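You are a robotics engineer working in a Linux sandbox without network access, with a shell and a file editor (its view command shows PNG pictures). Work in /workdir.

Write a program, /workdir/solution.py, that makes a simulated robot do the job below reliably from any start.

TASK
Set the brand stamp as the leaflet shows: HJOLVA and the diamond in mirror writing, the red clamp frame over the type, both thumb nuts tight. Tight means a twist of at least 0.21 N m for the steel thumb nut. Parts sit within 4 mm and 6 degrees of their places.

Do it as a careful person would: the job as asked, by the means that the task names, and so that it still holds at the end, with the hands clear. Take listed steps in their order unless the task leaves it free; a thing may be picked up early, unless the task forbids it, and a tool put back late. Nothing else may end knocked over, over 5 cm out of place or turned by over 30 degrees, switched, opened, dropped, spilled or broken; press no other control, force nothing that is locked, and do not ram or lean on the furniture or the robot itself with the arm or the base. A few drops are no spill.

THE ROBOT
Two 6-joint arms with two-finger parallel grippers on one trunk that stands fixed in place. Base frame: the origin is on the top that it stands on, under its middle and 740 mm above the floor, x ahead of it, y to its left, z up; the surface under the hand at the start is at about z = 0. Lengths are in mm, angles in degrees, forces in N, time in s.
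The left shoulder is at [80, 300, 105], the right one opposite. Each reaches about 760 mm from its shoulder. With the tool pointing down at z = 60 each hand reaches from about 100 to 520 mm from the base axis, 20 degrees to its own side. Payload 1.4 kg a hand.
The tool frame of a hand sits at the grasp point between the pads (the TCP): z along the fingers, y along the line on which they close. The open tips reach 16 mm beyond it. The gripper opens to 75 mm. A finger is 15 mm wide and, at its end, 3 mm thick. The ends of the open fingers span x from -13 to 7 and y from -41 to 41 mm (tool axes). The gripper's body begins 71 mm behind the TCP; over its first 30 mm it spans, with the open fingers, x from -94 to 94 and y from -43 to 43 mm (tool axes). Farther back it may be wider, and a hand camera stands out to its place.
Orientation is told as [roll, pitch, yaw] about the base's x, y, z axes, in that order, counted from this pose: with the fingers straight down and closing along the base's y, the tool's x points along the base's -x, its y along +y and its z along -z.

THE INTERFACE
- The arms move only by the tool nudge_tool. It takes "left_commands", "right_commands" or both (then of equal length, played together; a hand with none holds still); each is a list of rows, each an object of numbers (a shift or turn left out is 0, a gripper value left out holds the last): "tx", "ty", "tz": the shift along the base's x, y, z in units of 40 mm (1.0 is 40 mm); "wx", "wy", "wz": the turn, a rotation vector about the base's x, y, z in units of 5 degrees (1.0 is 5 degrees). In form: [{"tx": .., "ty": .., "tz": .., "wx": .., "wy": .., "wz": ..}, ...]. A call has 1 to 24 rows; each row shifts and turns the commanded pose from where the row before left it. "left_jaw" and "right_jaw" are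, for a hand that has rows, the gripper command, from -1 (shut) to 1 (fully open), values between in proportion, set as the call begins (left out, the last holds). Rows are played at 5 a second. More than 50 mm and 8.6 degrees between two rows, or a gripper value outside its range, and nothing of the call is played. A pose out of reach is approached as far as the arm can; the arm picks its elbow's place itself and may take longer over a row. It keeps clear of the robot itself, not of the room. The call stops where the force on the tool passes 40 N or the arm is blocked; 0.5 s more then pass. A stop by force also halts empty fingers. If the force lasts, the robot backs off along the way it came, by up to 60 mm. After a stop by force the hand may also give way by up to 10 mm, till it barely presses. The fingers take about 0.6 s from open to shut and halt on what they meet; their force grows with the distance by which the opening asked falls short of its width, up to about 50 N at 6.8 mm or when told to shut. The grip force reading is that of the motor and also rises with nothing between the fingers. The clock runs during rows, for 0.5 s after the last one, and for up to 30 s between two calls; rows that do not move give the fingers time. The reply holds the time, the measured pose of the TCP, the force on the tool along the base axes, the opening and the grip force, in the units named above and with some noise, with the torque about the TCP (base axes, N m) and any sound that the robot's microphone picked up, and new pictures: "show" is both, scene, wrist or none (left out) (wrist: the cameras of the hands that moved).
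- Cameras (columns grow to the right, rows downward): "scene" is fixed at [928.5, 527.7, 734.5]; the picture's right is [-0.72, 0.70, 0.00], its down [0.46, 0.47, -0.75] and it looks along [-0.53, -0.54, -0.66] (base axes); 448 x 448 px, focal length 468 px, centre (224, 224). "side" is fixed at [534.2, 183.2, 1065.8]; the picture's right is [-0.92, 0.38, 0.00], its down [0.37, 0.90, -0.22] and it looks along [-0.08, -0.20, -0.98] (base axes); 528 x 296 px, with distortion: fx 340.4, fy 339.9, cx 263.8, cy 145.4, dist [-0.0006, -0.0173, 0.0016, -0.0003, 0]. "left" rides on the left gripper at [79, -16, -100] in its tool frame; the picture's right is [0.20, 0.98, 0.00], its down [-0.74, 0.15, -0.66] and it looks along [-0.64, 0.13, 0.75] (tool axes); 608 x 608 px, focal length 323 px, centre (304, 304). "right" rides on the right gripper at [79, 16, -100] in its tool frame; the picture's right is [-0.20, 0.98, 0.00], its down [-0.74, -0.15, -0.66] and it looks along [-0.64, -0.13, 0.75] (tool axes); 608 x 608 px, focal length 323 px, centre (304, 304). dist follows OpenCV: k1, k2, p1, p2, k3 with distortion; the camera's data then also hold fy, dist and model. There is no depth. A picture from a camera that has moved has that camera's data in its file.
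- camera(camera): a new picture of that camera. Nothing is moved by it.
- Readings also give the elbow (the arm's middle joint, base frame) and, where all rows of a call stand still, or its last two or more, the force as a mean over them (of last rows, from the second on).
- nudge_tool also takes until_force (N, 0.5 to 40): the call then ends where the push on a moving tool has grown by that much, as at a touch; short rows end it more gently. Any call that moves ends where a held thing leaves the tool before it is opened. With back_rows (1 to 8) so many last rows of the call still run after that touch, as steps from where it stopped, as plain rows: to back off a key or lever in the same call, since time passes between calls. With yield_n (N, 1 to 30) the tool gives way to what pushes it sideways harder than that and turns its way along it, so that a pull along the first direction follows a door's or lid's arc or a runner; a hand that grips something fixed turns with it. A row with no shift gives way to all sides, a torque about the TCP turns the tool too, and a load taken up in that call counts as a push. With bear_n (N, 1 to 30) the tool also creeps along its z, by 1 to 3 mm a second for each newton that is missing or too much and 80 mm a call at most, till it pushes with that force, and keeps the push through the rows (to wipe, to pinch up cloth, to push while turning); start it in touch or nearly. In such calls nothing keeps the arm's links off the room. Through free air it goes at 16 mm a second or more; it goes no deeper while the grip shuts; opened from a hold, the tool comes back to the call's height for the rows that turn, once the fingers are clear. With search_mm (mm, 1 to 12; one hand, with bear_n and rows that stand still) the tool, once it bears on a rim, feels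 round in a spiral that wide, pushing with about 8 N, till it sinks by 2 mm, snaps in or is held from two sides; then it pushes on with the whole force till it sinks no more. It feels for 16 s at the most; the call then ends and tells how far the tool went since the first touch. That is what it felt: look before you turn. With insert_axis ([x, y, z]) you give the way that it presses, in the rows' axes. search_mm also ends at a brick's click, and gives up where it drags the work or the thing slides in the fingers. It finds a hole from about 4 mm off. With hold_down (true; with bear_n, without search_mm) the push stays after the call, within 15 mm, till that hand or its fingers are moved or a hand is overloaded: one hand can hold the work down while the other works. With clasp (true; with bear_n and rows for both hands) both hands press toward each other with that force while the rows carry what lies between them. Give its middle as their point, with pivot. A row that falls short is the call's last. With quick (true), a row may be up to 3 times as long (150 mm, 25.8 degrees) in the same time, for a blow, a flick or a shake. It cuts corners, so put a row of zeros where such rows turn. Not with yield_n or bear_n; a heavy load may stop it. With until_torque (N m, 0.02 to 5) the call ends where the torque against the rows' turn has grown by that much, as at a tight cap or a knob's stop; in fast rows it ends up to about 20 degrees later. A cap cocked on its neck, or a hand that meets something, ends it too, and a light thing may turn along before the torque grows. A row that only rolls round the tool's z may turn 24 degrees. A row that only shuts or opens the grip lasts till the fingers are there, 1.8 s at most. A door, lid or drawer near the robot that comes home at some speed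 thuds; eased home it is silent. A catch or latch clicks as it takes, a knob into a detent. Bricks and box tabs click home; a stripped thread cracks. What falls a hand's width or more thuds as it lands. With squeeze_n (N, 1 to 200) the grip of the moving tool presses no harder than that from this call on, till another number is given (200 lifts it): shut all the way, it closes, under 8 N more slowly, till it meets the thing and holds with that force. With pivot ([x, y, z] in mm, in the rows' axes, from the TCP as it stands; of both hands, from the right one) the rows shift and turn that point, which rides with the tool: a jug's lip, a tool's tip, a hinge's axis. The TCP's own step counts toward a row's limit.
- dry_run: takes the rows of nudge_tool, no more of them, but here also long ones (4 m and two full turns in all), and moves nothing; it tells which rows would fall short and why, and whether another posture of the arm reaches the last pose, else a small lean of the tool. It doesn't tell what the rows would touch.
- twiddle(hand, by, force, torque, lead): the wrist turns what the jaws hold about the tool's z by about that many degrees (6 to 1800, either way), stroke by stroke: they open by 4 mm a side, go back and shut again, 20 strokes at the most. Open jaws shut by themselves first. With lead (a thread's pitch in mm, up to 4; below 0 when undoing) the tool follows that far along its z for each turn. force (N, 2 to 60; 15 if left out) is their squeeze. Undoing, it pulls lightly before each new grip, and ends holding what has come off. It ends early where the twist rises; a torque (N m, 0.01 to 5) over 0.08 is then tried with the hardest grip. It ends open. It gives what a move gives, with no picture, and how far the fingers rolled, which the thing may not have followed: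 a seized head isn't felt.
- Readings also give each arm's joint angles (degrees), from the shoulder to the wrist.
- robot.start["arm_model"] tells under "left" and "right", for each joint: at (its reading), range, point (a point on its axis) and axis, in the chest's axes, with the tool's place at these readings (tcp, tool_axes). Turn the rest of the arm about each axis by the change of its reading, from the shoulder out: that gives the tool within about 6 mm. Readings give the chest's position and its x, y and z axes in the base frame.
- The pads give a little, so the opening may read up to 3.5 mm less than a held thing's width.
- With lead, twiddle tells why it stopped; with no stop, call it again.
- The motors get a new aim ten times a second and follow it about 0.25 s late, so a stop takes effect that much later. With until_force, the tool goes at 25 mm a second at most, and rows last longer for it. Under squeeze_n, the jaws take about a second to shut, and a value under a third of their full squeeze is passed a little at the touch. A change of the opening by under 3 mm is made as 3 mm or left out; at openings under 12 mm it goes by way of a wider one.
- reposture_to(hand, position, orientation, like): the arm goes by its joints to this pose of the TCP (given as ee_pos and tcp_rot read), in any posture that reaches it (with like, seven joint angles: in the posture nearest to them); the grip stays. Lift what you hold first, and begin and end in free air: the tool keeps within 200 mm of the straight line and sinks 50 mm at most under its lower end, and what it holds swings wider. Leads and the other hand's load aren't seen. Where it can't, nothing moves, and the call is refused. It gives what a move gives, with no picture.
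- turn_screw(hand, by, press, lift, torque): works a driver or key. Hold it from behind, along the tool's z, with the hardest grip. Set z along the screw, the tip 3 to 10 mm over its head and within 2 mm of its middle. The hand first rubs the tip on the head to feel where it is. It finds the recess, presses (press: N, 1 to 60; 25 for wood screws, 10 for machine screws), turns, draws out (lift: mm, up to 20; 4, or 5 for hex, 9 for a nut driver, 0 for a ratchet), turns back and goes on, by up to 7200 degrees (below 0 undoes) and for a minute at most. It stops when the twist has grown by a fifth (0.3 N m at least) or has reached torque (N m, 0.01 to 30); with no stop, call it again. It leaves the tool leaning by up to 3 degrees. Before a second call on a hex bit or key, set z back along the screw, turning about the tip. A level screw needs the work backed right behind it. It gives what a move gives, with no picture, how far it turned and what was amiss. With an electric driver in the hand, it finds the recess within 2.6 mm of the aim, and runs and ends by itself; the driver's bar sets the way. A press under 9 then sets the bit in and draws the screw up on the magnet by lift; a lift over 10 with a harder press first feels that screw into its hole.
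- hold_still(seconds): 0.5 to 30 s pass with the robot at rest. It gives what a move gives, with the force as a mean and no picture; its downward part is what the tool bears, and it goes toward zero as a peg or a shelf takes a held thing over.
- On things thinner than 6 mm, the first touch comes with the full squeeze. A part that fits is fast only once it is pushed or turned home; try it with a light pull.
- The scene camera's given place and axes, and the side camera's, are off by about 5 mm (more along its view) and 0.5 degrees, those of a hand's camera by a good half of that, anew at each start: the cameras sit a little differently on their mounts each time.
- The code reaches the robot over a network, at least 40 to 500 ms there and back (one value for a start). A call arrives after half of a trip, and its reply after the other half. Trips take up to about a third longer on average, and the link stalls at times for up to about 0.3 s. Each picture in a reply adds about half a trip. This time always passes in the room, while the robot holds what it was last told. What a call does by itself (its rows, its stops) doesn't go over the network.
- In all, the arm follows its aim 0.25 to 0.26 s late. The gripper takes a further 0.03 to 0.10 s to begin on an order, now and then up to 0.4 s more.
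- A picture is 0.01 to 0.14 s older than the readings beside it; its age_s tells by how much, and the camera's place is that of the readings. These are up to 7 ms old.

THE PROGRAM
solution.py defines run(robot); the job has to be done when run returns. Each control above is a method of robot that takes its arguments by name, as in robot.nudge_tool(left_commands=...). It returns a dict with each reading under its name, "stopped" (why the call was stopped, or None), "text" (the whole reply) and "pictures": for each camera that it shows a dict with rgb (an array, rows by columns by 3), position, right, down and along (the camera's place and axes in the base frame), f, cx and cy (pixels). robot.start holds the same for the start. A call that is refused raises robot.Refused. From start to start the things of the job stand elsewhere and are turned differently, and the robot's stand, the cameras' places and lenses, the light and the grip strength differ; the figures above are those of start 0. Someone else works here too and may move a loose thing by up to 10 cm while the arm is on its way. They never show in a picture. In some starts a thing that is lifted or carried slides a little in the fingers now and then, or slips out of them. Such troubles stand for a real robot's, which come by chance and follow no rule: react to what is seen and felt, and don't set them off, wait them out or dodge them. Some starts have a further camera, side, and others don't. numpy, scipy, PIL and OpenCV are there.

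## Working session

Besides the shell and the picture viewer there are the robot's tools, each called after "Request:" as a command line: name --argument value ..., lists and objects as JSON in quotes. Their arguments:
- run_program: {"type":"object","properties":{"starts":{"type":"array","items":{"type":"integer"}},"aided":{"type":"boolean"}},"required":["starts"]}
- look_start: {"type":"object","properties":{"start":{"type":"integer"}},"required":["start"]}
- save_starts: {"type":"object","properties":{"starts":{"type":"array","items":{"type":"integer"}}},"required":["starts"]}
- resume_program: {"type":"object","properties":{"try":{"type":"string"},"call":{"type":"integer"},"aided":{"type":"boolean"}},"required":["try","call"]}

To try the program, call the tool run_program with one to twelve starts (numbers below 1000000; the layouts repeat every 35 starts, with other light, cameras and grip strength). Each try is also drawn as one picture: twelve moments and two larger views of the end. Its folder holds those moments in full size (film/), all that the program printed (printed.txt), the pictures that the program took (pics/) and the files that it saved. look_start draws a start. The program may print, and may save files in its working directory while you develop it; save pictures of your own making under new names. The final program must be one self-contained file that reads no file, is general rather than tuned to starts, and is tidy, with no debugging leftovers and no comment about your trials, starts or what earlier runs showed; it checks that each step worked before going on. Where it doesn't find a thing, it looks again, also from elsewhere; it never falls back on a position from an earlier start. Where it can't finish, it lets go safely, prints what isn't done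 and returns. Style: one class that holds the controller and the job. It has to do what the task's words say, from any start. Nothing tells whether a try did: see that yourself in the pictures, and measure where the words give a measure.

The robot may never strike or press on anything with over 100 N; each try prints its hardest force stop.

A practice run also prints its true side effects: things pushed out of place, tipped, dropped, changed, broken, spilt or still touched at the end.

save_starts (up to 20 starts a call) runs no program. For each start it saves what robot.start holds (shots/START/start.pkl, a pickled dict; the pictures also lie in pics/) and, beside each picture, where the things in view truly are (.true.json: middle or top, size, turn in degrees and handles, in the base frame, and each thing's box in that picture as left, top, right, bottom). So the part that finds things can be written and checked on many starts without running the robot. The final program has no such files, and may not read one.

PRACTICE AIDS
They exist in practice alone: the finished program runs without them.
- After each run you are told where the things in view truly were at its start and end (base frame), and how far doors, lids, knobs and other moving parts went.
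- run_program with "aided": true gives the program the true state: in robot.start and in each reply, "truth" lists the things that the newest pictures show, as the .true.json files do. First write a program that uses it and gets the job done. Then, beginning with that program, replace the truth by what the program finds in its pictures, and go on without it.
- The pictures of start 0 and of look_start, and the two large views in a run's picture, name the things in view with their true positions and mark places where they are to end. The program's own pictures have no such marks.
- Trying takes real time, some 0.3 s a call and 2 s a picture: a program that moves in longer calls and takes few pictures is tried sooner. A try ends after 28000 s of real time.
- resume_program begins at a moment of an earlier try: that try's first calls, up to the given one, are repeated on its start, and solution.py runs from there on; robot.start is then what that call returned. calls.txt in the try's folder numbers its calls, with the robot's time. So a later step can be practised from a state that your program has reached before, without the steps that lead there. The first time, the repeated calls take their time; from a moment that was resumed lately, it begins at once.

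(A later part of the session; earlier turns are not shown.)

```bash
cd /workdir && sed -n 262,680p src/f_job.py
```

```text
    def linearise(self, sightings, state):
        misfits = self.misfits(sightings, state)
        slopes = np.zeros(misfits.shape + state.shape)
        starts = [np.array([17 * (s.side == "right") for s in sightings]), np.array([34 + 3 * s.spot for s in sightings])]
        for start, size in zip(starts, (17, 3)):
            for k in range(size):
                step = np.zeros_like(state)
                step[start + k] = .01
                slopes[np.arange(len(start)), :, start + k] = (self.misfits(sightings, state + step) - misfits) / .01
        return misfits, slopes

    def state(self):
        return np.concatenate([*self.calibration.values(), *self.spots])

    def solve(self):
        """Adjusts both arms' calibration and all places to all sightings."""
        state, expected = self.state(), np.concatenate([CALIBRATION, CALIBRATION, *self.guesses])
        prior = 1 / np.r_[CALIBRATION_SD, CALIBRATION_SD, [40, 40, 15] * len(self.spots)] ** 2
        for _ in range(3):
            misfits, slopes = self.linearise(self.sightings, state)
            trust = np.minimum(1, 3 / norm(misfits))[:, None]
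            slopes, misfits = (slopes * trust[..., None] ** .5).reshape(-1, len(state)), (misfits * trust ** .5).ravel()
            info, pull = slopes.T @ slopes + np.diag(prior), slopes.T @ misfits + prior * (state - expected)
            for k, (side, (q, position)) in enumerate(self.first.items()):
                own = slice(17 * k, 17 * k + 17)
                miss = np.array([true_tool(side, q, c)[:3, 3] - position for c in state[own] + .01 * np.eye(18, 17, -1)])
                slope = (miss[1:] - miss[0]) / .01
                info[own, own] += slope @ slope.T
                pull[own] += slope @ miss[0]
            self.covariance = np.linalg.inv(info)
            state = state - self.covariance @ pull
        self.calibration, self.spots = dict(zip(SIDE, state[:34].reshape(2, -1))), list(state[34:].reshape(-1, 3))

    def sighting(self, name, fit):
        return Sighting(self.view.side, self.view.joints, fit.pose, fit_weight(fit, SHAPE[name]), self.spot.get(name), fit.quality)

    def surprise(self, name, fit):
        """How badly a fit agrees with the place where the part was: about 6 if it is still there."""
        if name not in self.spot:
            return np.inf
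        misfit, slope = (a[0] for a in self.linearise([self.sighting(name, fit)], self.state()))
        covariance = np.diag(np.tile([9., 9, 4], len(self.spots) + 12)[2:])
        covariance[:len(self.covariance), :len(self.covariance)] = self.covariance
        return misfit @ np.linalg.solve(slope @ covariance @ slope.T + np.eye(6), misfit)

    def best_quality(self, name):
        """How well a part has been seen at its place on the map."""
        return max((s.quality for s in self.sightings if s.spot == self.spot.get(name)), default=0)

    def note(self, name, fit):
        """Enters a part that was seen on the table. Returns False if the fit is too poor to overrule the map."""
        surprise, pose = self.surprise(name, fit), self.camera() @ fit.pose
        self.say("  saw", name, "q %.2f n %d s %.0f" % (fit.quality, fit.count, surprise), untwist(pose) if surprise > 70 else "")  #dbg
        if surprise > 70:
            moved = norm((pose - self.pose(name))[:2, 3]) if name in self.spot else np.inf
            distant = norm(app(fit.pose, SHAPE[name].middle)) > 280 and fit.quality < self.best_quality(name) + .05
            if self.best_quality(name) and moved < (25 if distant else 10 if name == "chase" and self.seated else 0):
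                return True
            whole = name not in BARS or agreement(self.view, SHAPE[name], fit.pose, self.scene(name))[0] > .4
            if fit.quality * whole < min(self.best_quality(name), .91 if name == "chase" else .87):
                return False
            if self.surveyed and name == "frame" and (pose[2, 3] > 6 or pose[2, 2] < .995):
                self.spot.pop(name, None)
                self.astray[name] = pose
                return True
            self.enter(name, pose)
        self.sightings.append(self.sighting(name, fit))
        return True

    # ------------------------------------------------------------ looking
    def camera(self):
        return true_tool(self.view.side, self.view.joints, self.calibration[self.view.side]) @ self.mount(self.view.side)

    def scene(self, name):
        """The parts that may hide this one in the newest picture, or lie behind it."""
        back = inv(self.camera())
        names = [*self.seated, *self.astray, "chase"] if "chase" in self.spot else []
        held = [(SHAPE[self.held], inv(self.mount(self.view.side)) @ self.in_hand)] if self.held not in (None, name) else []
        return [(SHAPE[other], back @ self.pose(other)) for other in names if other != name] + held

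    def measure(self, name, poses, spread, reaches=(8, 5, 3, 2.5), known=False):
        """The best fit of a part from some poses in the room, if the newest picture bears it out."""
        others = self.scene(name)
        fit = best_fit(self.view, SHAPE[name], [inv(self.camera()) @ pose for pose in poses], spread, others, reaches)
        if fit is None:
            return None
        quality, count, colour = (.77, 17, .45) if name in WIDTH else (.8, 17, .85) if name in NUTS else (.75, 40, .7)
        if (known or name not in NUTS) and fit.quality > .85 and fit.count > 2 * count:
            colour /= 2
        if known and name in BARS:
            quality, count = (.65 - .2 * (name == self.held), 0) if fit.count > 85 else (quality, 20)
        elif name == self.held:
            count = 12
        sharp = fit.quality > quality + .1 * (fit.count < 32) and fit.count >= count
        if sharp and agreement(self.view, SHAPE[name], fit.pose, others)[1] > colour:
            return fit
        self.say("  no", name, "q %.2f n %d" % (fit.quality, fit.count), np.array(agreement(self.view, SHAPE[name], fit.pose, others))) if fit.quality > .6 else None  #dbg
        return None

    def snap(self, side):
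        self.wait(side, show="wrist")
        rgb, camera = self.reply["pictures"][side]["rgb"], self.tool(side) @ self.mount(side)
        free = beside_hand(self.mount(side), self.opening(side)) & beside_balls(camera, self.other_arm(side))
        if not self.surveyed:
            self.snapshots.append((side, self.joints(side), rgb, free))
        if self.leaflet is not None:
            free = free & beside_leaflet(camera, self.leaflet)
        self.view = View(side, self.joints(side), balanced(rgb, camera, free), free)
        self.keep()  #dbg

    def same_way_round(self, name, pose):
        turned = name in EITHER_WAY_ROUND and name in self.spot and self.pose(name)[:2, 0] @ pose[:2, 0] < 0
        return pose @ turn(2, 180 * turned)

    def look(self, side, expected=None):
        """Takes a wrist picture and enters all that it shows. Returns the names of the parts that were seen."""
        self.snap(side)
        self.say("look", side)  #dbg
        if self.held:
            self.check_hand(side)
        camera, fits = self.camera(), {}
        wanted = [name for name in LOOSE if name not in self.seated and name != self.held]
        for name, pose in find_types(self.view, camera):
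            if name in wanted and not fits.get(name) and not self.on_chase(pose):
                poses = self.same_way_round(name, pose) @ turn(2, [0, 15, -15, 30, -30] if name == "O" else [0])
                fits[name] = self.measure(name, poses, [15, 15, 15, 4, 4, 6])
                self.glimpsed[name] = pose[:2, 3]
        for name in BARS:
            if name in wanted:
                fits[name] = self.bar_in_view(name)
        fits.update(self.nuts_in_view([name for name in NUTS if name in wanted]))
        seen = [name for name, fit in fits.items() if fit and self.note(name, fit)]
        if expected in self.spot and expected not in seen and (fit := self.follow(expected)) and self.note(expected, fit):
            seen.append(expected)
        if seen:
            self.solve()
        lost = [name for name in wanted if self.surveyed and name not in self.spot and name not in seen and name != "chase"]
        return seen + [name for name in lost if self.find_astray(name)]

    def find_astray(self, name):
        """Whether the newest picture shows a part that has toppled or has come to lie on top of others."""
        camera = self.camera()
        fit = self.follow(name) if name in self.astray and (name not in NUTS or self.astray[name][2, 2] < .5) else None
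        if name in WIDTH and not (fit and fit.quality > .9):
            fit = self.toppled_type(name, fit)
        elif name == "frame" and not fit:
            found = [find_bar(self.view, camera, name, level) for level in (12, 26, 40)]
            poses = [pose @ shift(x) for x in (0, 14, -14) for pose, share in found if share > .4]
            fit = self.measure(name, poses, [12, 12, 12, 10, 8, 4], (14, 8, 5, 3, 2.5))
        elif name in NUTS and not fit:
            fit = self.perched_nut(name) or self.nut_on_rim(name)
        if fit:
            self.astray[name] = camera @ fit.pose
            self.say("  astray", name, untwist(self.astray[name]), "tilt %.0f q %.2f n %d" % (np.degrees(np.arccos(self.astray[name][2, 2])), fit.quality, fit.count))  #dbg
        return bool(fit)

    def is_other_nut(self, name, pose):
        ray = unit(pose[:3, 3] - self.camera()[:3, 3])
        others = [nut for nut in NUTS if nut not in (name, self.held) and not self.is_lost(nut)]
        return any(norm(np.cross(ray, (self.pose(nut) - pose)[:3, 3])) < 18 for nut in others)

    def perched_nut(self, name):
        """A fit of a nut that rests on the chase or on a part in it."""
        poses = [pose for level in (RIM, NUT_HOME, STUD_TOP - 2, FLOOR + GLYPH_TOP) for pose in find_nuts(self.view, self.camera(), level)
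                 if -4 < min(self.gap(name, pose, other) for other in ["chase", *self.seated]) < 2.5 and not self.is_other_nut(name, pose)]
        return self.measure(name, poses, [8, 8, .1, 10, 10, 1], known=True)

    def nut_on_rim(self, name):
        """A fit of a nut that stands on its rim. The face toward the nearer arm is taken for its top."""
        for poses in find_nut_rims(self.view, self.camera()):
            if not self.on_chase(poses[0]) and not self.is_other_nut(name, poses[0]):
                fit = self.measure(name, poses, [2, 7, 7, 12, 2, 1])
                if fit and fit.quality > .88 and fit.count >= 30:
                    bottom, top = remoteness(app(self.camera() @ fit.pose, [(0, 0, 0), (0, 0, 12)]))
                    return fit if top < bottom else fit._replace(pose=fit.pose @ shift(z=12) @ turn(0, 180))
        return None

    def toppled_type(self, name, fit):
        """A fit of a type, lying anyhow, to brass that the map does not explain; or the given fit, if none is better."""
        camera = self.camera()
        parts = [(SHAPE[other], inv(camera) @ self.pose(other)) for other in self.spot] + self.scene(name)
        starts = [[pose] for level in (FLOOR, RIM) for kind, pose in find_types(self.view, camera, level)
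                  if kind == name and self.on_chase(shift(*pose[:2, 3]))]
        for pixel, patch in brass_blobs(self.view, parts):
            spot = on_plane(camera, pixel[None], WAIST)[0]
            if norm(spot - camera[:3, 3]) < 450 and abs(spot[1]) < 600:
                poses, cover = outline_poses(camera, name, pixel, patch, FLOOR * self.on_chase(shift(*spot)))
                self.say("  blob", spot, "%.2f" % cover)  #dbg
                if cover > .65:
                    self.glimpsed[name] = spot[:2]
                if cover > .75 and norm(spot - camera[:3, 3]) < 330:
                    starts.append(poses)
        for poses in starts:
            found = self.measure(name, poses, [7, 7, 7, 8, 8, 8])
            if found and found.count >= 28 and found.quality > .88 and not (fit and fit.quality > found.quality - .05):
                fit = found
        return fit

    def follow(self, name):
        """A part's fit near the pose where it is thought to be."""
        poses = shift([0, 4, -4, 0, 0], [0, 0, 0, 4, -4]) @ self.pose(name)
        return self.measure(name, poses, [6, 6, 6, 2, 2, 1] if name in NUTS else [6, 6, 6, 3, 3, 4], known=True)

    def share_in_view(self, name):
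        return agreement(self.view, SHAPE[name], inv(self.camera()) @ self.pose(name), self.scene(name))[0]

    def on_chase(self, pose):
        return "chase" in self.spot and box_distance(app(inv(self.pose("chase")), pose[:3, 3]), SHAPE["chase"].half) < 5

    def bar_in_view(self, name):
        """The chase's or the frame's fit. A view of a part of it says little about where it lies along its length."""
        filled = name == "chase" and bool(self.seated)
        pose, share = find_bar(self.view, self.camera(), name, filled=filled)
        poses = [*self.same_way_round(name, pose) @ turn(2, [0, 180][:1 + filled])] if share > .4 else []
        shifted = [pose @ shift(x) for x in (0, 14, -14) for pose in poses]
        if name in self.spot:
            slides = (0, 14, -14) if self.share_in_view(name) > .45 else (0,)
            shifted = [self.pose(name) @ shift(x) for x in slides] + shifted
        return self.measure(name, shifted, [12, 12, 12, 3, 3, 3])

    def nuts_in_view(self, names):
        """The nuts look alike, so each one that is seen is taken for the one that it fits best."""
        poses = [pose for pose in find_nuts(self.view, self.camera()) if not self.on_chase(pose)] if names else []
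        fits = [fit for pose in poses if (fit := self.measure(NUTS[0], [pose], [8, 8, 5, 2, 2, 1]))]
        pairs = []
        for k, fit in enumerate(fits):
            for name in names:
                if name not in self.spot:
                    pairs.append((70, k, name))
                elif norm((self.camera() @ fit.pose - self.pose(name))[:2, 3]) < 130:
                    pairs.append((self.surprise(name, fit), k, name))
        taken = {}
        for _, k, name in sorted(pairs):
            if name not in taken and k not in taken.values():
                taken[name] = k
        return {name: fits[k] for name, k in taken.items()}

    def check_hand(self, side):
        """Measures how the held part sits in the fingers. It slides downward, if at all, and a picture tells its distance poorly."""
        if self.opening(side) < 15:
            raise RuntimeError(f"the {self.held} has left the fingers")
        if self.sag():
            return
        tool, mount = self.tool(side), self.mount(side)
        if self.held == "frame":
            self.in_hand = frame_in_hand(self.view, mount, self.in_hand)
        pose = tool @ self.in_hand
        slides = [shift(z=z) @ pose for z in (0, -5, -10)] + [tool @ shift(x) @ self.in_hand for x in (5, -5)]
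        fit = self.measure(self.held, [pose], [1.5] * 6, (4, 3, 2.5), known=True)
        slid = self.measure(self.held, slides, [4, 4, 4, 2, 2, 2] if self.held in NUTS else [6, 6, 6, 3, 5, 3], known=True)
        if slid and slid.quality > max(.86, fit.quality + .04 if fit else 0):
            fit = slid
        self.hand_checked = bool(fit)
        if fit:
            seen, middle = mount @ fit.pose, SHAPE[self.held].middle
            ray, up = unit(app(seen, middle) - mount[:3, 3]), tool[2, :3]
            doubt = np.outer(ray, ray) * (70 / norm(SHAPE[self.held].half)) ** 2
            error = doubt @ np.linalg.solve(doubt + 25 * np.outer(up, up) + 2.25 * np.eye(3), app(seen, middle) - app(self.in_hand, middle))
            self.say("  in hand", untwist(inv(self.in_hand) @ shift(*-error) @ seen), "q %.2f n %d" % (fit.quality, fit.count), "ray %.1f" % (error @ ray))  #dbg
            self.in_hand = shift(*-error) @ seen

    def look_at(self, points, weights, used, expected=None):
        """Looks from the viewpoint that shows most of some weighted points. Returns the parts that were seen."""
        choices = []
        for side in [self.working] if self.held else SIDE:
            q = viewpoints(side)
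            cameras = true_tool(side, q, self.calibration[side]) @ self.mount(side)
            gain = sight(cameras, points, well_inside(beside_hand(self.mount(side), 14))) @ weights
            gain *= (1 - np.abs(q - self.goal[side]).max(1) / 700) * (1 if side == self.working else .8)
            for other, before in used:
                gain *= np.minimum(1, norm(q - before) / 50) if other == side else 1
            best = np.argsort(-gain)[:300]
            gap = clearance(arm_balls(side, q[best], self.calibration[side], self.balls(side, 14)), self.room(side))
            choices += [(gain[i], side, q[i]) for i in best[gap > 22][:1]]
        _, side, q = max(choices, key=lambda choice: choice[0])
        used.append((side, q))
        self.travel(side, q, None if self.held else 14)
        return self.look(side, expected)

    def is_lost(self, name):
        if name == "chase":
            return not self.best_quality(name)
        return name not in (*self.spot, *self.seated, *self.astray, self.held)

    def search(self, names, views=30):
        """Looks over the table, first of all where they were last, until these parts are on the map."""
        points = grid(np.arange(20, 860, 28), np.arange(-520, 600, 28), [20])
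        weights = np.exp(-(norm(points[:, :2] - [330, 50]) / 480) ** 2)
        weights *= (leaflet_distance(self.leaflet, points) > 15) & (norm(points[:, :2] - POLE) > POLE_FOOT[0])
        for name in filter(self.is_lost, set(names) & set(self.last_at)):
            weights *= 1 + 200 * np.exp(-(norm(points[:, :2] - self.last_at[name]) / 110) ** 4)
        used = []
        while missing := [name for name in names if self.is_lost(name)]:
            if len(used) == views:
                raise LookupError(f"the {' and the '.join(missing)} cannot be found")
            hints = [norm(points[:, :2] - self.glimpsed.pop(name)) < 30 for name in missing if name in self.glimpsed]
            self.look_at(points, weights + .1 * weights.sum() * sum(hints), used)
            for share, free in ((.85, self.view.free), (.55, beside_hand(self.mount(self.view.side), 14))):
                weights *= 1 - share * sight(self.camera(), points, well_inside(free))

    def inspect(self, name):
        """Looks at the whole of a part that is on the map, and searches for it if it is not there."""
        if name not in self.spot and name not in self.astray:
            return
        shape, pose, used = SHAPE[name], self.pose(name), []
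        points = app(pose, shape.middle + shape.half * grid(np.linspace(-1, 1, 7), (-1, 1), [0]))
        if not any(name in self.look_at(points, np.ones(len(points)), used, name) for _ in range(2)):
            self.forget(name)
            self.search([name])
        self.confirmed = name

    def place_leaflet(self, near=None):
        """Matches the leaflet's print to the pictures so far; to one arm's alone if the two arms' do not agree."""
        scene = self.robot.start["pictures"]["scene"]
        camera = pose_of(np.c_[scene["right"], scene["down"], scene["along"]], scene["position"])
        fixed = [(scene["rgb"], np.ones(scene["rgb"].shape[:2], bool), camera, scene["f"])] * (near is None)
        for sides in (SIDE, ["left"], ["right"]):
            pictures = [(rgb, free, true_tool(side, q, self.calibration[side]) @ self.mount(side), FOCAL)
                        for side, q, rgb, free in self.snapshots if side in sides]
            place, weight = find_leaflet(pictures + fixed, near)
            self.say("leaflet", sides, place, "%.2f" % weight)  #dbg
            if weight > .25:
                self.leaflet = planar(*place)
                return

    def look_round(self):
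        """Finds the leaflet, which the arms must keep clear of, and parks them."""
        for side in SIDE:
            self.look(side)
        for swing, roll in ((22, 0), (38, 0), (22, 50), (22, -50)):
            for side in SIDE:
                self.swing(side, [LOOKOUT + np.array([-swing, 0, 0, 0, 0, roll]) * SIDE[side]], opening=14)
                self.look(side)
            self.place_leaflet()
            if self.leaflet is not None:
                break
        else:
            raise RuntimeError("the leaflet has not been found")
        for name in [name for name in self.spot if leaflet_distance(self.leaflet, self.pose(name)[:3, 3]) < -15]:
            del self.spot[name]
        for side in SIDE:
            choices = PARKED + np.outer([0, -12, -25], np.eye(6)[0]) * SIDE[side]
            gap = clearance(arm_balls(side, choices, CALIBRATION, hand_balls(side, 14)), Room([], self.leaflet, None, 0))
            self.parking[side] = choices[np.argmax(np.minimum(gap, 35))]
            self.swing(side, [self.parking[side]])

    def survey(self, _):
        """Puts the leaflet and all parts on the map."""
        if len(self.parking) < len(SIDE):
            self.look_round()
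        self.search(LOOSE)
        self.inspect("chase")
        self.place_leaflet([*self.leaflet[:2, 3], yaw_of(self.leaflet)])
        self.surveyed, self.snapshots = True, []
        self.audit()  #dbg
        return True

    # ------------------------------------------------------------ choosing a grip
    def row_end(self, name):
        """Where along the chase the types before this one end."""
        before = list(WIDTH)[:list(WIDTH).index(name)]
        packed = sum(WIDTH[other] for other in before) - POCKET_END
        return max(packed, self.seated[before[-1]][0, 3] + WIDTH[before[-1]] / 2) if before else packed

    def goals(self, name):
        """The poses on the chase that are right for a part."""
        if name in NUTS:
            return shift(self.stud[name], 0, THREAD_START) @ turn(2, np.arange(0, 360, 20))
        place = shift(z=RIM) if name == "frame" else shift(min(self.row_end(name), POCKET_END - WIDTH[name]) + WIDTH[name] / 2, 0, FLOOR)
        return place @ turn(2, [0, 180] if name in EITHER_WAY_ROUND else [0])

    def fitting_effort(self, side, name, tools):
        """For each way to hold a part, what it costs to fit it so, and the best of its goals."""
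        goals = self.goals(name)
        on_chase = (goals[:, None] @ tools).reshape(-1, 4, 4)
        _, first, same = np.unique(on_chase.round(2).reshape(-1, 16) + 0, axis=0, return_index=True, return_inverse=True)
        poses = self.pose("chase") @ on_chase[first]
        cost = self.effort(side, poses, RELEASE.get(name, 35), self.room(side, [name])) + self.strain(side, shift(z=25) @ poses)
        cost = cost[same.ravel()].reshape(len(goals), -1)
        if name in NUTS:
            cost += (lean_of(tools) / 25) ** 4 / 2
        if name == "frame":
            cost += np.where(by_its_end(tools), np.inf, 0)
        if name in WIDTH:
            cost += np.where(np.abs(tools[:, 1, 1]) > .99, 0, np.inf)
            cost += overhang(name, turn(2, yaw_of(goals))[:, None] @ tools) * {"diamond": 0, "J": .6, "H": 2}.get(name, .3)
        return cost.min(0), goals[cost.argmin(0)]

    def grip_options(self, name, use=None, without=()):
        """The best ways to take a part for a use, as (cost, arm, grip, opening, whether that grip itself serves the use)."""
        grips, options = grips_of(name, self.pose(name)), []
        serving, detour = dict.fromkeys(SIDE, np.inf), 0
        if name in self.astray:
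            detour = righting_cost(grips.tool) * (name in WIDTH)
        elif use:
            serving = {side: use(side, name, grips.tool)[0] for side in SIDE}
            detour = min((cost + grips.cost).min() for cost in serving.values()) + 5 + 20 * self.relays[name]
            if np.isinf(detour):
                raise LookupError(f"no arm reaches to where the {name} has to go")
        tools = self.pose(name) @ turn(2, grips.skew) @ grips.tool
        for side in SIDE:
            for spare, extra in ((24, 0), (13, 3), (7, 9)):
                opening = np.minimum(grips.width + spare + .4 * np.abs(grips.skew), 75)
                taking = self.effort(side, tools, opening, self.room(side, [name, *without])) + grips.cost + extra + .5 * (side != self.working)
                for direct, cost in ((True, taking + serving[side] + 5 * (grips.skew != 0)), (False, taking + detour)):
                    k = cost.argmin()
                    options.append((cost[k], side, Grip(*(column[k] for column in grips)), opening[k], direct))
        return sorted((option for option in options if np.isfinite(option[0])), key=lambda option: option[0])

    def choose_spot(self, side, name, use, release, rest):
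        """The cost and the pose of a free place for the held part, from which an arm can take it on; or None."""
        spots = planar(*grid(np.arange(130, 500, 30), np.arange(-330, 361, 30), np.arange(0, 360, 30)).T)
        tools = spots @ release @ inv(self.in_hand)
        cost = self.strain(side, tools) + norm((tools - self.tool(side))[:, :2, 3]) / 400
        cost += norm((spots - self.pose("chase"))[:, :2, 3]) / 150 if use else remoteness(spots[:, :3, 3]) / 150
        spots, tools, cost = (a[np.isfinite(cost)] for a in (spots, tools, cost))
        rooms = {other: self.room(other) for other in SIDE}
        free = clearance(placed(spots @ rest, part_balls(name)), rooms[side]._replace(floor=-99, boxes=rooms[side].boxes + self.lane))
        cost += np.where(free > 14, np.maximum(35 - free, 0) / 8, np.inf)
```

```bash
cd /workdir && sed -n 680,1075p src/f_job.py
```

```text
        cost += np.where(free > 14, np.maximum(35 - free, 0) / 8, np.inf)
        grips, onward, totals = grips_of(name, rest), [], []
        for other in SIDE:
            serving = grips.cost + (righting_cost(grips.tool) if rest[2, 2] < .9 else use(other, name, grips.tool)[0] if use else 0)
            for k in np.argsort(serving)[:4]:
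                onward.append((other, k))
                totals.append(cost + np.minimum(serving[k] + self.strain(other, spots @ rest @ grips.tool[k]), 500 + norm(spots[:, :2, 3] - [250, 0])))
        totals = np.array(totals)
        for option, i in zip(*np.unravel_index(np.argsort(totals, axis=None)[:1500], totals.shape)):
            (other, k), total = onward[option], totals[option, i]
            total += self.effort(side, tools[i:i + 1], min(self.opening(side) + 20, 75), rooms[side])[0]
            if total < 500:
                total += self.effort(other, spots[i:i + 1] @ rest @ grips.tool[k], min(grips.width[k] + 24, 75), rooms[other])[0]
            if np.isfinite(total):
                return total, spots[i]
        return None

    # ------------------------------------------------------------ taking and putting down
    def take(self, side, name, grip, opening):
        """Takes a part and lifts it. Returns False if a look from close by calls for a new plan."""
        tool = self.pose(name) @ turn(2, grip.skew) @ grip.tool
        self.approach(side, tool, opening=opening)
        sure, self.confirmed = self.confirmed == name, None
        for height in (28, 0):
            seen = name in self.look(side, name)
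            if name not in (*self.spot, *self.astray) or not (seen or sure or height == 0 and self.share_in_view(name) < .8):
                self.rise(side)
                self.inspect(name)
                raise RuntimeError(f"the {name} was not seen under the hand")
            planned, tool = tool, self.pose(name) @ turn(2, grip.skew) @ grip.tool
            change = untwist(inv(planned) @ tool)
            blocked = np.isinf(self.effort(side, tool[None], opening, self.room(side, [name]))[0])
            if blocked or max(norm(change[:3]), 1.4 * norm(change[3:])) > 14:
                self.rise(side)
                return False
            self.line(side, above(tool, height), 5)
            self.settle(side, 1.3, 3)
        self.say("  pre", untwist(inv(tool) @ self.tool(side)))  #dbg
        if self.tool(side)[2, 3] - tool[2, 3] > 5:
            raise RuntimeError(f"the fingers did not get down beside the {name}")
        self.wait(side, 5, opening=0, squeeze_n=200)
        wider = self.opening(side) - grip.width
        in_hand = inv(turn(2, np.sign(grip.skew) * np.clip((wider + .4) / .26, 0, abs(grip.skew))) @ grip.tool)
        in_hand[[0, 2], 3] = (inv(self.tool(side)) @ self.pose(name))[[0, 2], 3]
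        self.forget(name)
        self.say("  shut", self.opening(side))  #dbg
        if not -3.5 < wider < 2 + (2 * FOOT - grip.width if name in WIDTH and self.regrip else abs(grip.skew) / 3):
            raise RuntimeError(f"the fingers did not get hold of the {name}")
        self.held, self.in_hand = name, in_hand
        self.line(side, self.raised(side, tool, HOVER + self.sag()), 6)
        return True

    def let_go(self, side, opening):
        """Opens the fingers and draws them up."""
        self.held = None
        self.push(side, [0, 0, 0])
        self.wait(side, 3, opening=opening)
        self.rise(side)

    def rise(self, side):
        tool = true_tool(side, self.goal[side], self.calibration[side])
        self.line(side, self.raised(side, tool, np.clip(88 + self.sag() - tool[2, 3], 0, HOVER + self.sag())), 6)

    def put_down(self, use=None):
        """Sets the held part on the table, upright if the hand can turn it so far."""
        side, name = self.working, self.held
        self.in_hand = levelled(name, self.in_hand)
        choices = [(cost + found[0], found[1] @ release, found[1] @ rest) for cost, release, rest in ways_down(name, self.in_hand)
                   if (found := self.choose_spot(side, name, use, release, rest))]
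        if not choices:
            raise RuntimeError(f"there is no room to put the {name} down")
        _, release, rest = min(choices, key=lambda choice: choice[0])
        self.say("RELAY", name, untwist(release), "%.0f" % lean_of(release @ inv(self.in_hand)))  #dbg
        self.approach(side, release @ inv(self.in_hand))
        self.look(side)
        self.in_hand = levelled(name, self.in_hand)
        tool, opening, room = release @ inv(self.in_hand), min(self.opening(side) + 20, 75), self.room(side)
        if (clearance(placed(rest, part_balls(name)), room._replace(floor=-99)) < 6
                or clearance(placed(tool, hand_balls(side, opening)), room._replace(floor=-8)) < -2):
            raise RuntimeError("the place is no longer free")
        self.line(side, above(tool, 10))
        self.settle(side, 1.5, 2)
        self.line(side, shift(z=-1) @ tool, 3, force=[0, 0, -2.5])
        pose = shift(*(self.tool(side) @ self.in_hand - release)[:2, 3]) @ rest
        self.relays[name] += 1
        if rest[2, 2] > .9:
            self.enter(name, pose)
        else:
            self.astray[name] = pose
        self.let_go(side, opening)
        if self.regrip:
            self.relays[name] = 0
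            self.inspect(name)

    def fetch(self, name, use=None):
        """One move toward holding a part in a way that serves a use. Returns the goal for that use once it is held so."""
        if self.held not in (None, name):
            self.put_down()
        direct = not self.regrip
        if not self.held:
            self.search([name])
            options = self.grip_options(name, use)
            if not options:
                return self.make_room(name)
            cost, side, grip, opening, direct = options[0]
            self.say("PLAN", name, "%.1f" % cost, side, untwist(grip.tool @ DOWN), grip.skew, opening, direct)  #dbg
            self.regrip = name in self.astray
            if not self.take(side, name, grip, opening):
                return None
        if use and direct:
            cost, goal = (a[0] for a in use(self.working, name, inv(self.in_hand)[None]))
            if np.isfinite(cost):
                return goal
        self.put_down(use)
        return None

    # ------------------------------------------------------------ bringing things within reach
    def gap(self, name, pose, other):
        """How far a part at these poses lies from another part."""
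        balls = placed(pose, part_balls(name))
        return np.min([box_distance(app(back, balls[..., :3]), half) - balls[..., 3]
                       for back, half in solids(other, self.pose(other), 0)], (0, -1))

    def make_room(self, name):
        """Takes away a neighbour that keeps the fingers from a part."""
        self.inspect(name)
        others = [other for other in [*self.spot, *self.astray] if other not in (name, "chase")]
        others = sorted(others, key=lambda other: self.gap(name, self.pose(name), other))[:4] + ["chase"]
        count = next((n for n in range(len(others) + 1) if self.grip_options(name, without=others[:n])), None)
        for other in ["chase"] if count is None else reversed(others[:count]):
            if other == "chase" and "frame" not in self.seated and self.gap(name, self.pose(name), other) < 80:
                return self.drag_chase(name)
            if other != "chase" and self.grip_options(other):
                self.lane = solids(name, self.pose(name), 110)
                return self.fetch(other)
        if count != 0:
            raise RuntimeError(f"the fingers cannot get at the {name}")
        return None

    def trailing(self, stud, heading):
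        """The chase's poses, a step apart, as it trails after a stud that is pulled one way."""
        head, tail = app(self.pose("chase"), [(stud, 0, 0), (-.47 * stud, 0, 0)])
        poses = []
        for point in app(planar(*head[:2], heading), np.outer(np.arange(17), [DRAG_STEP, 0, 0])):
            axis = unit(point - tail)
            tail = point - 1.47 * STUD * axis
            poses.append(planar(*(point - STUD * axis)[:2], np.degrees(np.arctan2(stud * axis[1], stud * axis[0]))))
        return np.array(poses)

    def choose_drag(self, hemmed):
        """The arm, its poses along the way, the chase's poses, and the parts that lie in that way."""
        options, loose = [], [name for name in [*self.spot, *self.astray] if name != "chase"]
        around, lean = grid(np.arange(0, 360, 15), (0, 10, 20, 30, 38)).T
        for stud, aside in grid((-STUD, STUD), np.arange(-90, 91, 15)):
            poses = self.trailing(stud, yaw_of(self.pose("chase")) + 180 * (stud < 0) + aside)
            balls, tips = placed(poses, part_balls("chase")), app(poses, [(stud, 0, 0), (-stud, 0, 0)])
            gaps = {name: self.gap("chase", poses, name) for name in loose}
            cost = np.maximum(remoteness(tips).max(1) - 490, 0) / 6 + np.arange(len(poses)) / 5 + abs(aside) / 25
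            for name, gap in gaps.items():
                cost += np.maximum.accumulate(gap < np.minimum(14, gap[0] - .5)) * (2 if remoteness(self.pose(name)[:3, 3]) < 620 else 99)
            if hemmed:
                cost[(gaps[hemmed] < gaps[hemmed][0] + 45) | (gaps[hemmed].min() < gaps[hemmed][0] - .5)] = np.inf
            gap = clearance(balls, Room([], self.leaflet, None, -99))
            cost[np.maximum.accumulate(gap < min(15, gap[0] - .5)) | (np.arange(len(poses)) < 2)] = np.inf
            tools = shift(*tips[:, 0, :2].T, RIM + 2)[:, None] @ grip_pose("chase", around, lean)
            slip = np.cross(tools[0, :, :3, 1], unit(tips[-1, 0] - tips[0, 0]))[:, 2]
            for side in SIDE:
                strain = self.strain(side, tools)
                total = cost[:, None] + np.maximum.accumulate(strain) + (lean / 22) ** 2 + 5 * slip ** 2
                for end, k in zip(*np.unravel_index(np.argsort(total, axis=None)[:4], total.shape)):
                    in_way = [name for name, gap in gaps.items() if gap[:end + 1].min() < min(14, gap[0] - .5)]
                    effort = self.effort(side, tools[[0, end // 2, end], k], 24, self.room(side, LOOSE)).max()
                    options.append((total[end, k] + effort, side, tools[:end + 1, k], poses[:end + 1], in_way))
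        cost, *choice = min(options, key=lambda option: option[0])
        if np.isinf(cost):
            raise LookupError("the chase is out of reach")
        self.say("DRAG %.1f" % cost, choice[0], untwist(choice[2][-1]), "%.0f" % lean_of(choice[1][0]), choice[3])  #dbg
        return choice

    def draw_chase(self, _):
        """One move toward having both ends of the chase within reach. Returns whether they are."""
        if self.held:
            self.put_down()
        self.search(LOOSE)
        if remoteness(app(self.pose("chase"), [(-STUD, 0, 0), (STUD, 0, 0)])).max() < 578:
            self.lane = []
            return True
        self.drag_chase()
        return False

    def drag_chase(self, hemmed=None):
        """Pulls the chase by a stud, toward the arms or away from a part that it hems in; or first clears its way."""
        side, tools, poses, in_way = self.choose_drag(hemmed)
        self.lane = [box for pose in [*poses[:-1:2], poses[-1]] for box in solids("chase", pose, 15)[:1]]
        if in_way:
            self.fetch(in_way[0])
            return
        self.approach(side, tools[0], 45, 24)
        point = app(inv(poses[0]), tools[0, :3, 3])
        tools = shift(*(app(self.confirm_chase(side, point), point) - tools[0, :3, 3])) @ tools
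        self.line(side, above(tools[0], 20))
        self.settle(side, 1.5, 3)
        self.line(side, tools[0], 4)
        self.settle(side, 1.5, 3)
        self.wait(side, 5, opening=0, squeeze_n=200)
        self.say("  stud", self.opening(side))  #dbg
        if not 4 < self.opening(side) < 11:
            self.forget("chase")
            raise RuntimeError("the fingers did not get hold of the stud")
        way, pull, step = unit((tools[-1] - tools[0])[:3, 3]), 6., 1
        try:
            for _ in range(len(tools) + 15):
                self.line(side, tools[step], 4, force=pull * way)
                lag = way @ (tools[step] - self.tool(side))[:3, 3]
                self.say("  pull %.1f lag %.1f" % (pull, lag), untwist(inv(tools[step]) @ self.tool(side)), self.reply[side + "_ft_force"])  #dbg
                pull = np.clip(pull + np.clip(lag / 5, -3, 3), 0, 30)
                if lag < 12 and (step := step + 1) == len(tools):
                    break
        finally:
            self.enter("chase", poses[norm((tools - self.tool(side))[:, :3, 3]).argmin()])
            self.forget("chase")
        self.goal[side] = self.joints(side)
        self.let_go(side, 24)
        self.inspect("chase")

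    def raking_effort(self, far, side, name, tools):
        """For each way to hold the frame, what it costs to sweep a far part closer with it, and the frame's first and last pose."""
        heading, hand, tilt = grid(np.arange(0, 360, 5), (-90, 90), (5, 11) if far in NUTS else (5, 13, 21)).T
        part, lengths, room = self.pose(far), np.arange(0, 230, 22)[:, None], self.room(side, [name, far])._replace(floor=-99)
        starts = planar(*part[:2, 3], heading)
        behind, overlap = (48, 28) if far in NUTS else (52, 36 - tilt / 2)
        rakes = starts @ shift(-behind) @ turn(2, hand) @ shift(overlap, 0, -7) @ turn(1, tilt) @ shift(-FRAME_END)
        moves = pose_of(np.eye(3), lengths[..., None] * starts[:, :3, 0])
        gap, left = clearance(placed(moves @ part, part_balls(far)), room), awkwardness((moves @ part)[..., :3, 3])
        blocked = (gap < np.minimum(15, gap[0] - .5)) | (clearance(placed(moves @ rakes, part_balls(name)), room) < 8)
        cost = left / 5 + lengths / 60 + (tilt / 10) ** 2
        cost[np.maximum.accumulate(blocked) | (left > left[0] - 20) | (lengths < 60)] = np.inf
        usable = np.isfinite(cost).any(0)
        rakes = np.vstack([rakes[usable], rakes[usable] @ turn(2, 180)])
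        moves, cost = np.tile(moves[:, usable], (1, 2, 1, 1)), np.tile(cost[:, usable], 2)
        efforts, ways = np.full(len(tools), np.inf), np.zeros((len(tools), 2, 4, 4))
        for k, tool in enumerate(tools):
            i = np.isfinite(self.strain(side, rakes @ tool)) & (norm((rakes @ tool - part)[:, :2, 3]) > 100)
            if i.any():
                sweeps = np.stack(np.broadcast_arrays(rakes[i], moves[:, i] @ rakes[i]), 2).reshape(-1, 2, 4, 4)
                best = np.argsort(cost[:, i].ravel() + self.strain(side, sweeps @ tool).sum(1))[:12]
                effort = self.effort(side, (sweeps[best] @ tool).reshape(-1, 4, 4), 54, room._replace(floor=0))
                total = cost[:, i].ravel()[best] + effort.reshape(-1, 2).sum(1)
                efforts[k], ways[k] = total.min(), sweeps[best[total.argmin()]]
        return efforts, ways

    def draw_part(self, far):
        """One move toward having a part within reach, with the frame as a rake. Returns True when no more can be done."""
        self.search(LOOSE)
        if awkwardness(self.pose(far)[:3, 3]) < 40 or any(option[0] < 32 for option in self.grip_options(far)):
            return True
        try:
            way = self.fetch("frame", partial(self.raking_effort, far))
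        except LookupError:
            return True
        if way is None:
            return False
        side, before = self.working, self.pose(far)
        self.say("RAKE", far, side, untwist(way[0]), untwist(way[1])[:2], "%.0f" % lean_of(way[0] @ inv(self.in_hand)))  #dbg
        self.approach(side, way[0] @ inv(self.in_hand))
        self.look(side, far)
        self.search([far])
        if norm((self.pose(far) - before)[:2, 3]) > 10:
            return False
        first, last = way @ inv(self.in_hand)
        self.line(side, above(first, 20))
        self.line(side, first, 3)
        tip = shift(FRAME_END * np.sign(-way[0, 2, 0]))  #dbg
        self.say("  rake", untwist(self.tool(side) @ self.in_hand @ tip))  #dbg
        self.line(side, last, 5)
        self.say("  rake", untwist(self.tool(side) @ self.in_hand @ tip))  #dbg
        move = (last - first)[:3, 3]
        self.enter(far, shift(*move - 25 * unit(move)) @ before)
        self.line(side, shift(*-15 * unit(move)) @ last, 5)
        self.rise(side)
        self.inspect(far)
        return False

    # ------------------------------------------------------------ fitting the parts
    def chase_near(self, point):
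        """The chase's pose as the newest picture shows it round one of its points."""
        fit = self.measure("chase", [self.pose("chase")], [2, 2, 2, .6, .6, .6], (4, 2.5), known=True)
        seen = self.camera() @ fit.pose if fit else self.pose("chase")
        level = turn(2, yaw_of(seen))
        self.say("  chase", app(seen, point) - app(self.pose("chase"), point), "%.2f" % (yaw_of(inv(self.pose("chase")) @ seen)), fit and fit.count)  #dbg
        return shift(*app(seen, point) - app(level, point)) @ level

    def confirm_chase(self, side, point):
        """Makes sure that the chase is where it was, and measures its pose round one of its points."""
        before, sure, self.confirmed = self.pose("chase"), self.confirmed == "chase", None
        if not ("chase" in self.look(side, "chase") or sure or any(map(self.follow, reversed(self.seated)))):
            self.inspect("chase")
            raise RuntimeError("the chase was not seen under the hand")
        if np.abs(untwist(inv(before) @ self.pose("chase"))).max() > 12:
            self.inspect("chase")
            raise RuntimeError("the chase has been moved")
        return self.chase_near(point)

    def hover(self, side, goal, height, asides=((0, 0),)):
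        """Brings the held part over its goal and measures both. Returns the chase's pose."""
        self.target = side, self.pose("chase") @ goal @ inv(self.in_hand)
        tools = self.pose("chase") @ shift(*np.transpose(asides), height - goal[2, 3]) @ goal @ inv(self.in_hand)
        q = self.joints_for(side, tools)
        gap = clearance(arm_balls(side, q, self.calibration[side], self.balls(side, self.opening(side))), self.room(side))
        score = np.minimum(leeway(q), 10) + np.minimum(np.nan_to_num(gap), 10)
        self.travel(side, q[score.argmax()])
        chase = self.confirm_chase(side, goal[:3, 3])
        if not (self.hand_checked or self.misses[self.held]):
            raise RuntimeError(f"the {self.held} does not sit in the fingers as it should")
        return chase

    def held_on(self, side, chase):
        return inv(chase) @ self.tool(side) @ self.in_hand

    def fit_type(self, side, name, goal):
        """Tilts a type into the pocket along one wall, stands it up and pushes it against the row."""
        way_round, last = turn(2, yaw_of(goal)), name == list(WIDTH)[-1]
        packed = goal[0, 3]
        gap = 5 if last else min(5 + overhang(name, way_round @ inv(self.in_hand)), (POCKET_END - packed - WIDTH[name] / 2) / 2)
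        chase = self.hover(side, shift(gap) @ goal, 60)

        def tool(x, inside_wall, z, tilt, wall):
            return (chase @ shift(x, wall * (POCKET_SIDE - inside_wall), z) @ turn(0, -wall * tilt) @ shift(0, -wall * FOOT)
                    @ way_round @ inv(self.in_hand))

        wall = max((-1, 1), key=lambda w: leeway(self.joints_for(side, tool(packed, 3.5, RIM + 6, 6, w))))
        x, down, to_wall, to_row = packed + gap, np.array([0, 0, -2.]), 1.5 * wall * chase[:3, 1], -chase[:3, 0]
        self.line(side, tool(x, 3.5, 50, 6, wall))
        self.settle(side, 1.5, 3)
        self.line(side, tool(x, 3.5, RIM + 6, 6, wall), 5)
        self.settle(side, 1)
        self.say("  hover", untwist(self.held_on(side, chase)), "x %.1f" % x)  #dbg
        if last:
            x, down = packed, down + 1.5 * to_row
            self.line(side, tool(x, 3.5, RIM + 5, 6, wall), 1.5, force=1.5 * to_row)
        self.line(side, tool(x, 3.5, RIM - 5, 6, wall), 2, force=down * [1, 1, 0])
        self.line(side, tool(x, 0, RIM - 5, 6, wall), 1, force=down)
        self.push(side, down + to_wall)
        self.say("  wall", untwist(self.held_on(side, chase)))  #dbg
        self.line(side, tool(x, 0, FLOOR, 0, wall), 2, force=down + to_wall)
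        self.push(side, [0, 0, -4])
        self.press_home(side, chase, FLOOR + 3.5, name)
        if not last:
            packed = sum(list(WIDTH.values())[:list(WIDTH).index(name)]) + WIDTH[name] / 2 - POCKET_END
            self.line(side, tool(packed, .3, FLOOR, 0, wall), 1.5, force=[0, 0, -1.5])
            self.push(side, [0, 0, -1.5] + to_row * (2.5 + .6 * len(self.seated)))
        self.say("  packed", untwist(self.held_on(side, chase)), "x %.1f" % packed)  #dbg
        self.seated[name] = shift(packed, 0, FLOOR) @ way_round
        self.let_go(side, 35)

    def press_home(self, side, chase, height, name):
        """Works the held part down until its foot is below a height on the chase."""
        along, tool = np.array([chase[:3, 0], .35 * chase[:3, 1]]), true_tool(side, self.goal[side], self.calibration[side])
        for aside, *wiggle in [(0, 1.5, 4), (1.8, 4, 2, along), (-1.8, 4, 2, along), (3.6, 3, 4.5), (-3.6, 3, 4.5),
                               (0, 6.5, 2, along), (0, 4.5, 5), (0,)]:
            self.say("  down", untwist(self.held_on(side, chase)))  #dbg
            if height - 25 < self.held_on(side, chase)[2, 3] < height:
                return
            if wiggle:
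                self.line(side, shift(*aside * along[0]) @ tool, .6, force=[0, 0, -2.5])
                self.wiggle(side, *wiggle)
        raise RuntimeError(f"the {name} does not go down")

    def fit_frame(self, side, name, goal):
        """Hooks the frame's window on one side of the type, levels it and lowers it over the studs."""
        chase = self.hover(side, goal, HOVER, ((0, 55), (0, -55), (0, 35), (0, -35)))
        middle = (self.seated["H"][0, 3] + WIDTH["H"] / 2 - POCKET_END) / 2

        def tool(x, aside, z, tilt, wall):
            return chase @ shift(x, wall * aside, z) @ turn(0, -wall * tilt) @ turn(2, yaw_of(goal)) @ inv(self.in_hand)

        wall = max((-1, 1), key=lambda w: leeway(self.joints_for(side, tool(0, 4, 54, 10, w))))
        to_type = -wall * chase[:3, 1]
        self.line(side, tool(middle, 4, HOVER, 5, wall))
        self.line(side, tool(middle, 4, 54, 10, wall), 4)
        self.settle(side)
        self.say("  hover", untwist(self.held_on(side, chase)))  #dbg
        self.line(side, tool(middle, 4, 42, 10, wall), 2)
        self.line(side, tool(middle, 0, 41, 10, wall), 1, force=[0, 0, -1])
        self.push(side, 1.5 * to_type + [0, 0, -2])
        self.say("  wall", untwist(self.held_on(side, chase)))  #dbg
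        x = -np.clip(self.held_on(side, chase)[0, 3] - middle, -3, 3)
        self.line(side, tool(x, 0, 38, 0, wall), 1.5, force=.5 * to_type + [0, 0, -1.5])
        self.line(side, tool(x, 0, 32, 0, wall), 2, force=[0, 0, -2])
        self.press_home(side, chase, 35, name)
        self.line(side, tool(0, 0, RIM, 0, wall), 2, force=[0, 0, -3])
        self.press_home(side, chase, RIM + 3.5, name)
        self.seated[name] = goal
        self.let_go(side, RELEASE[name])

    def fit_nut(self, side, name, goal):
```

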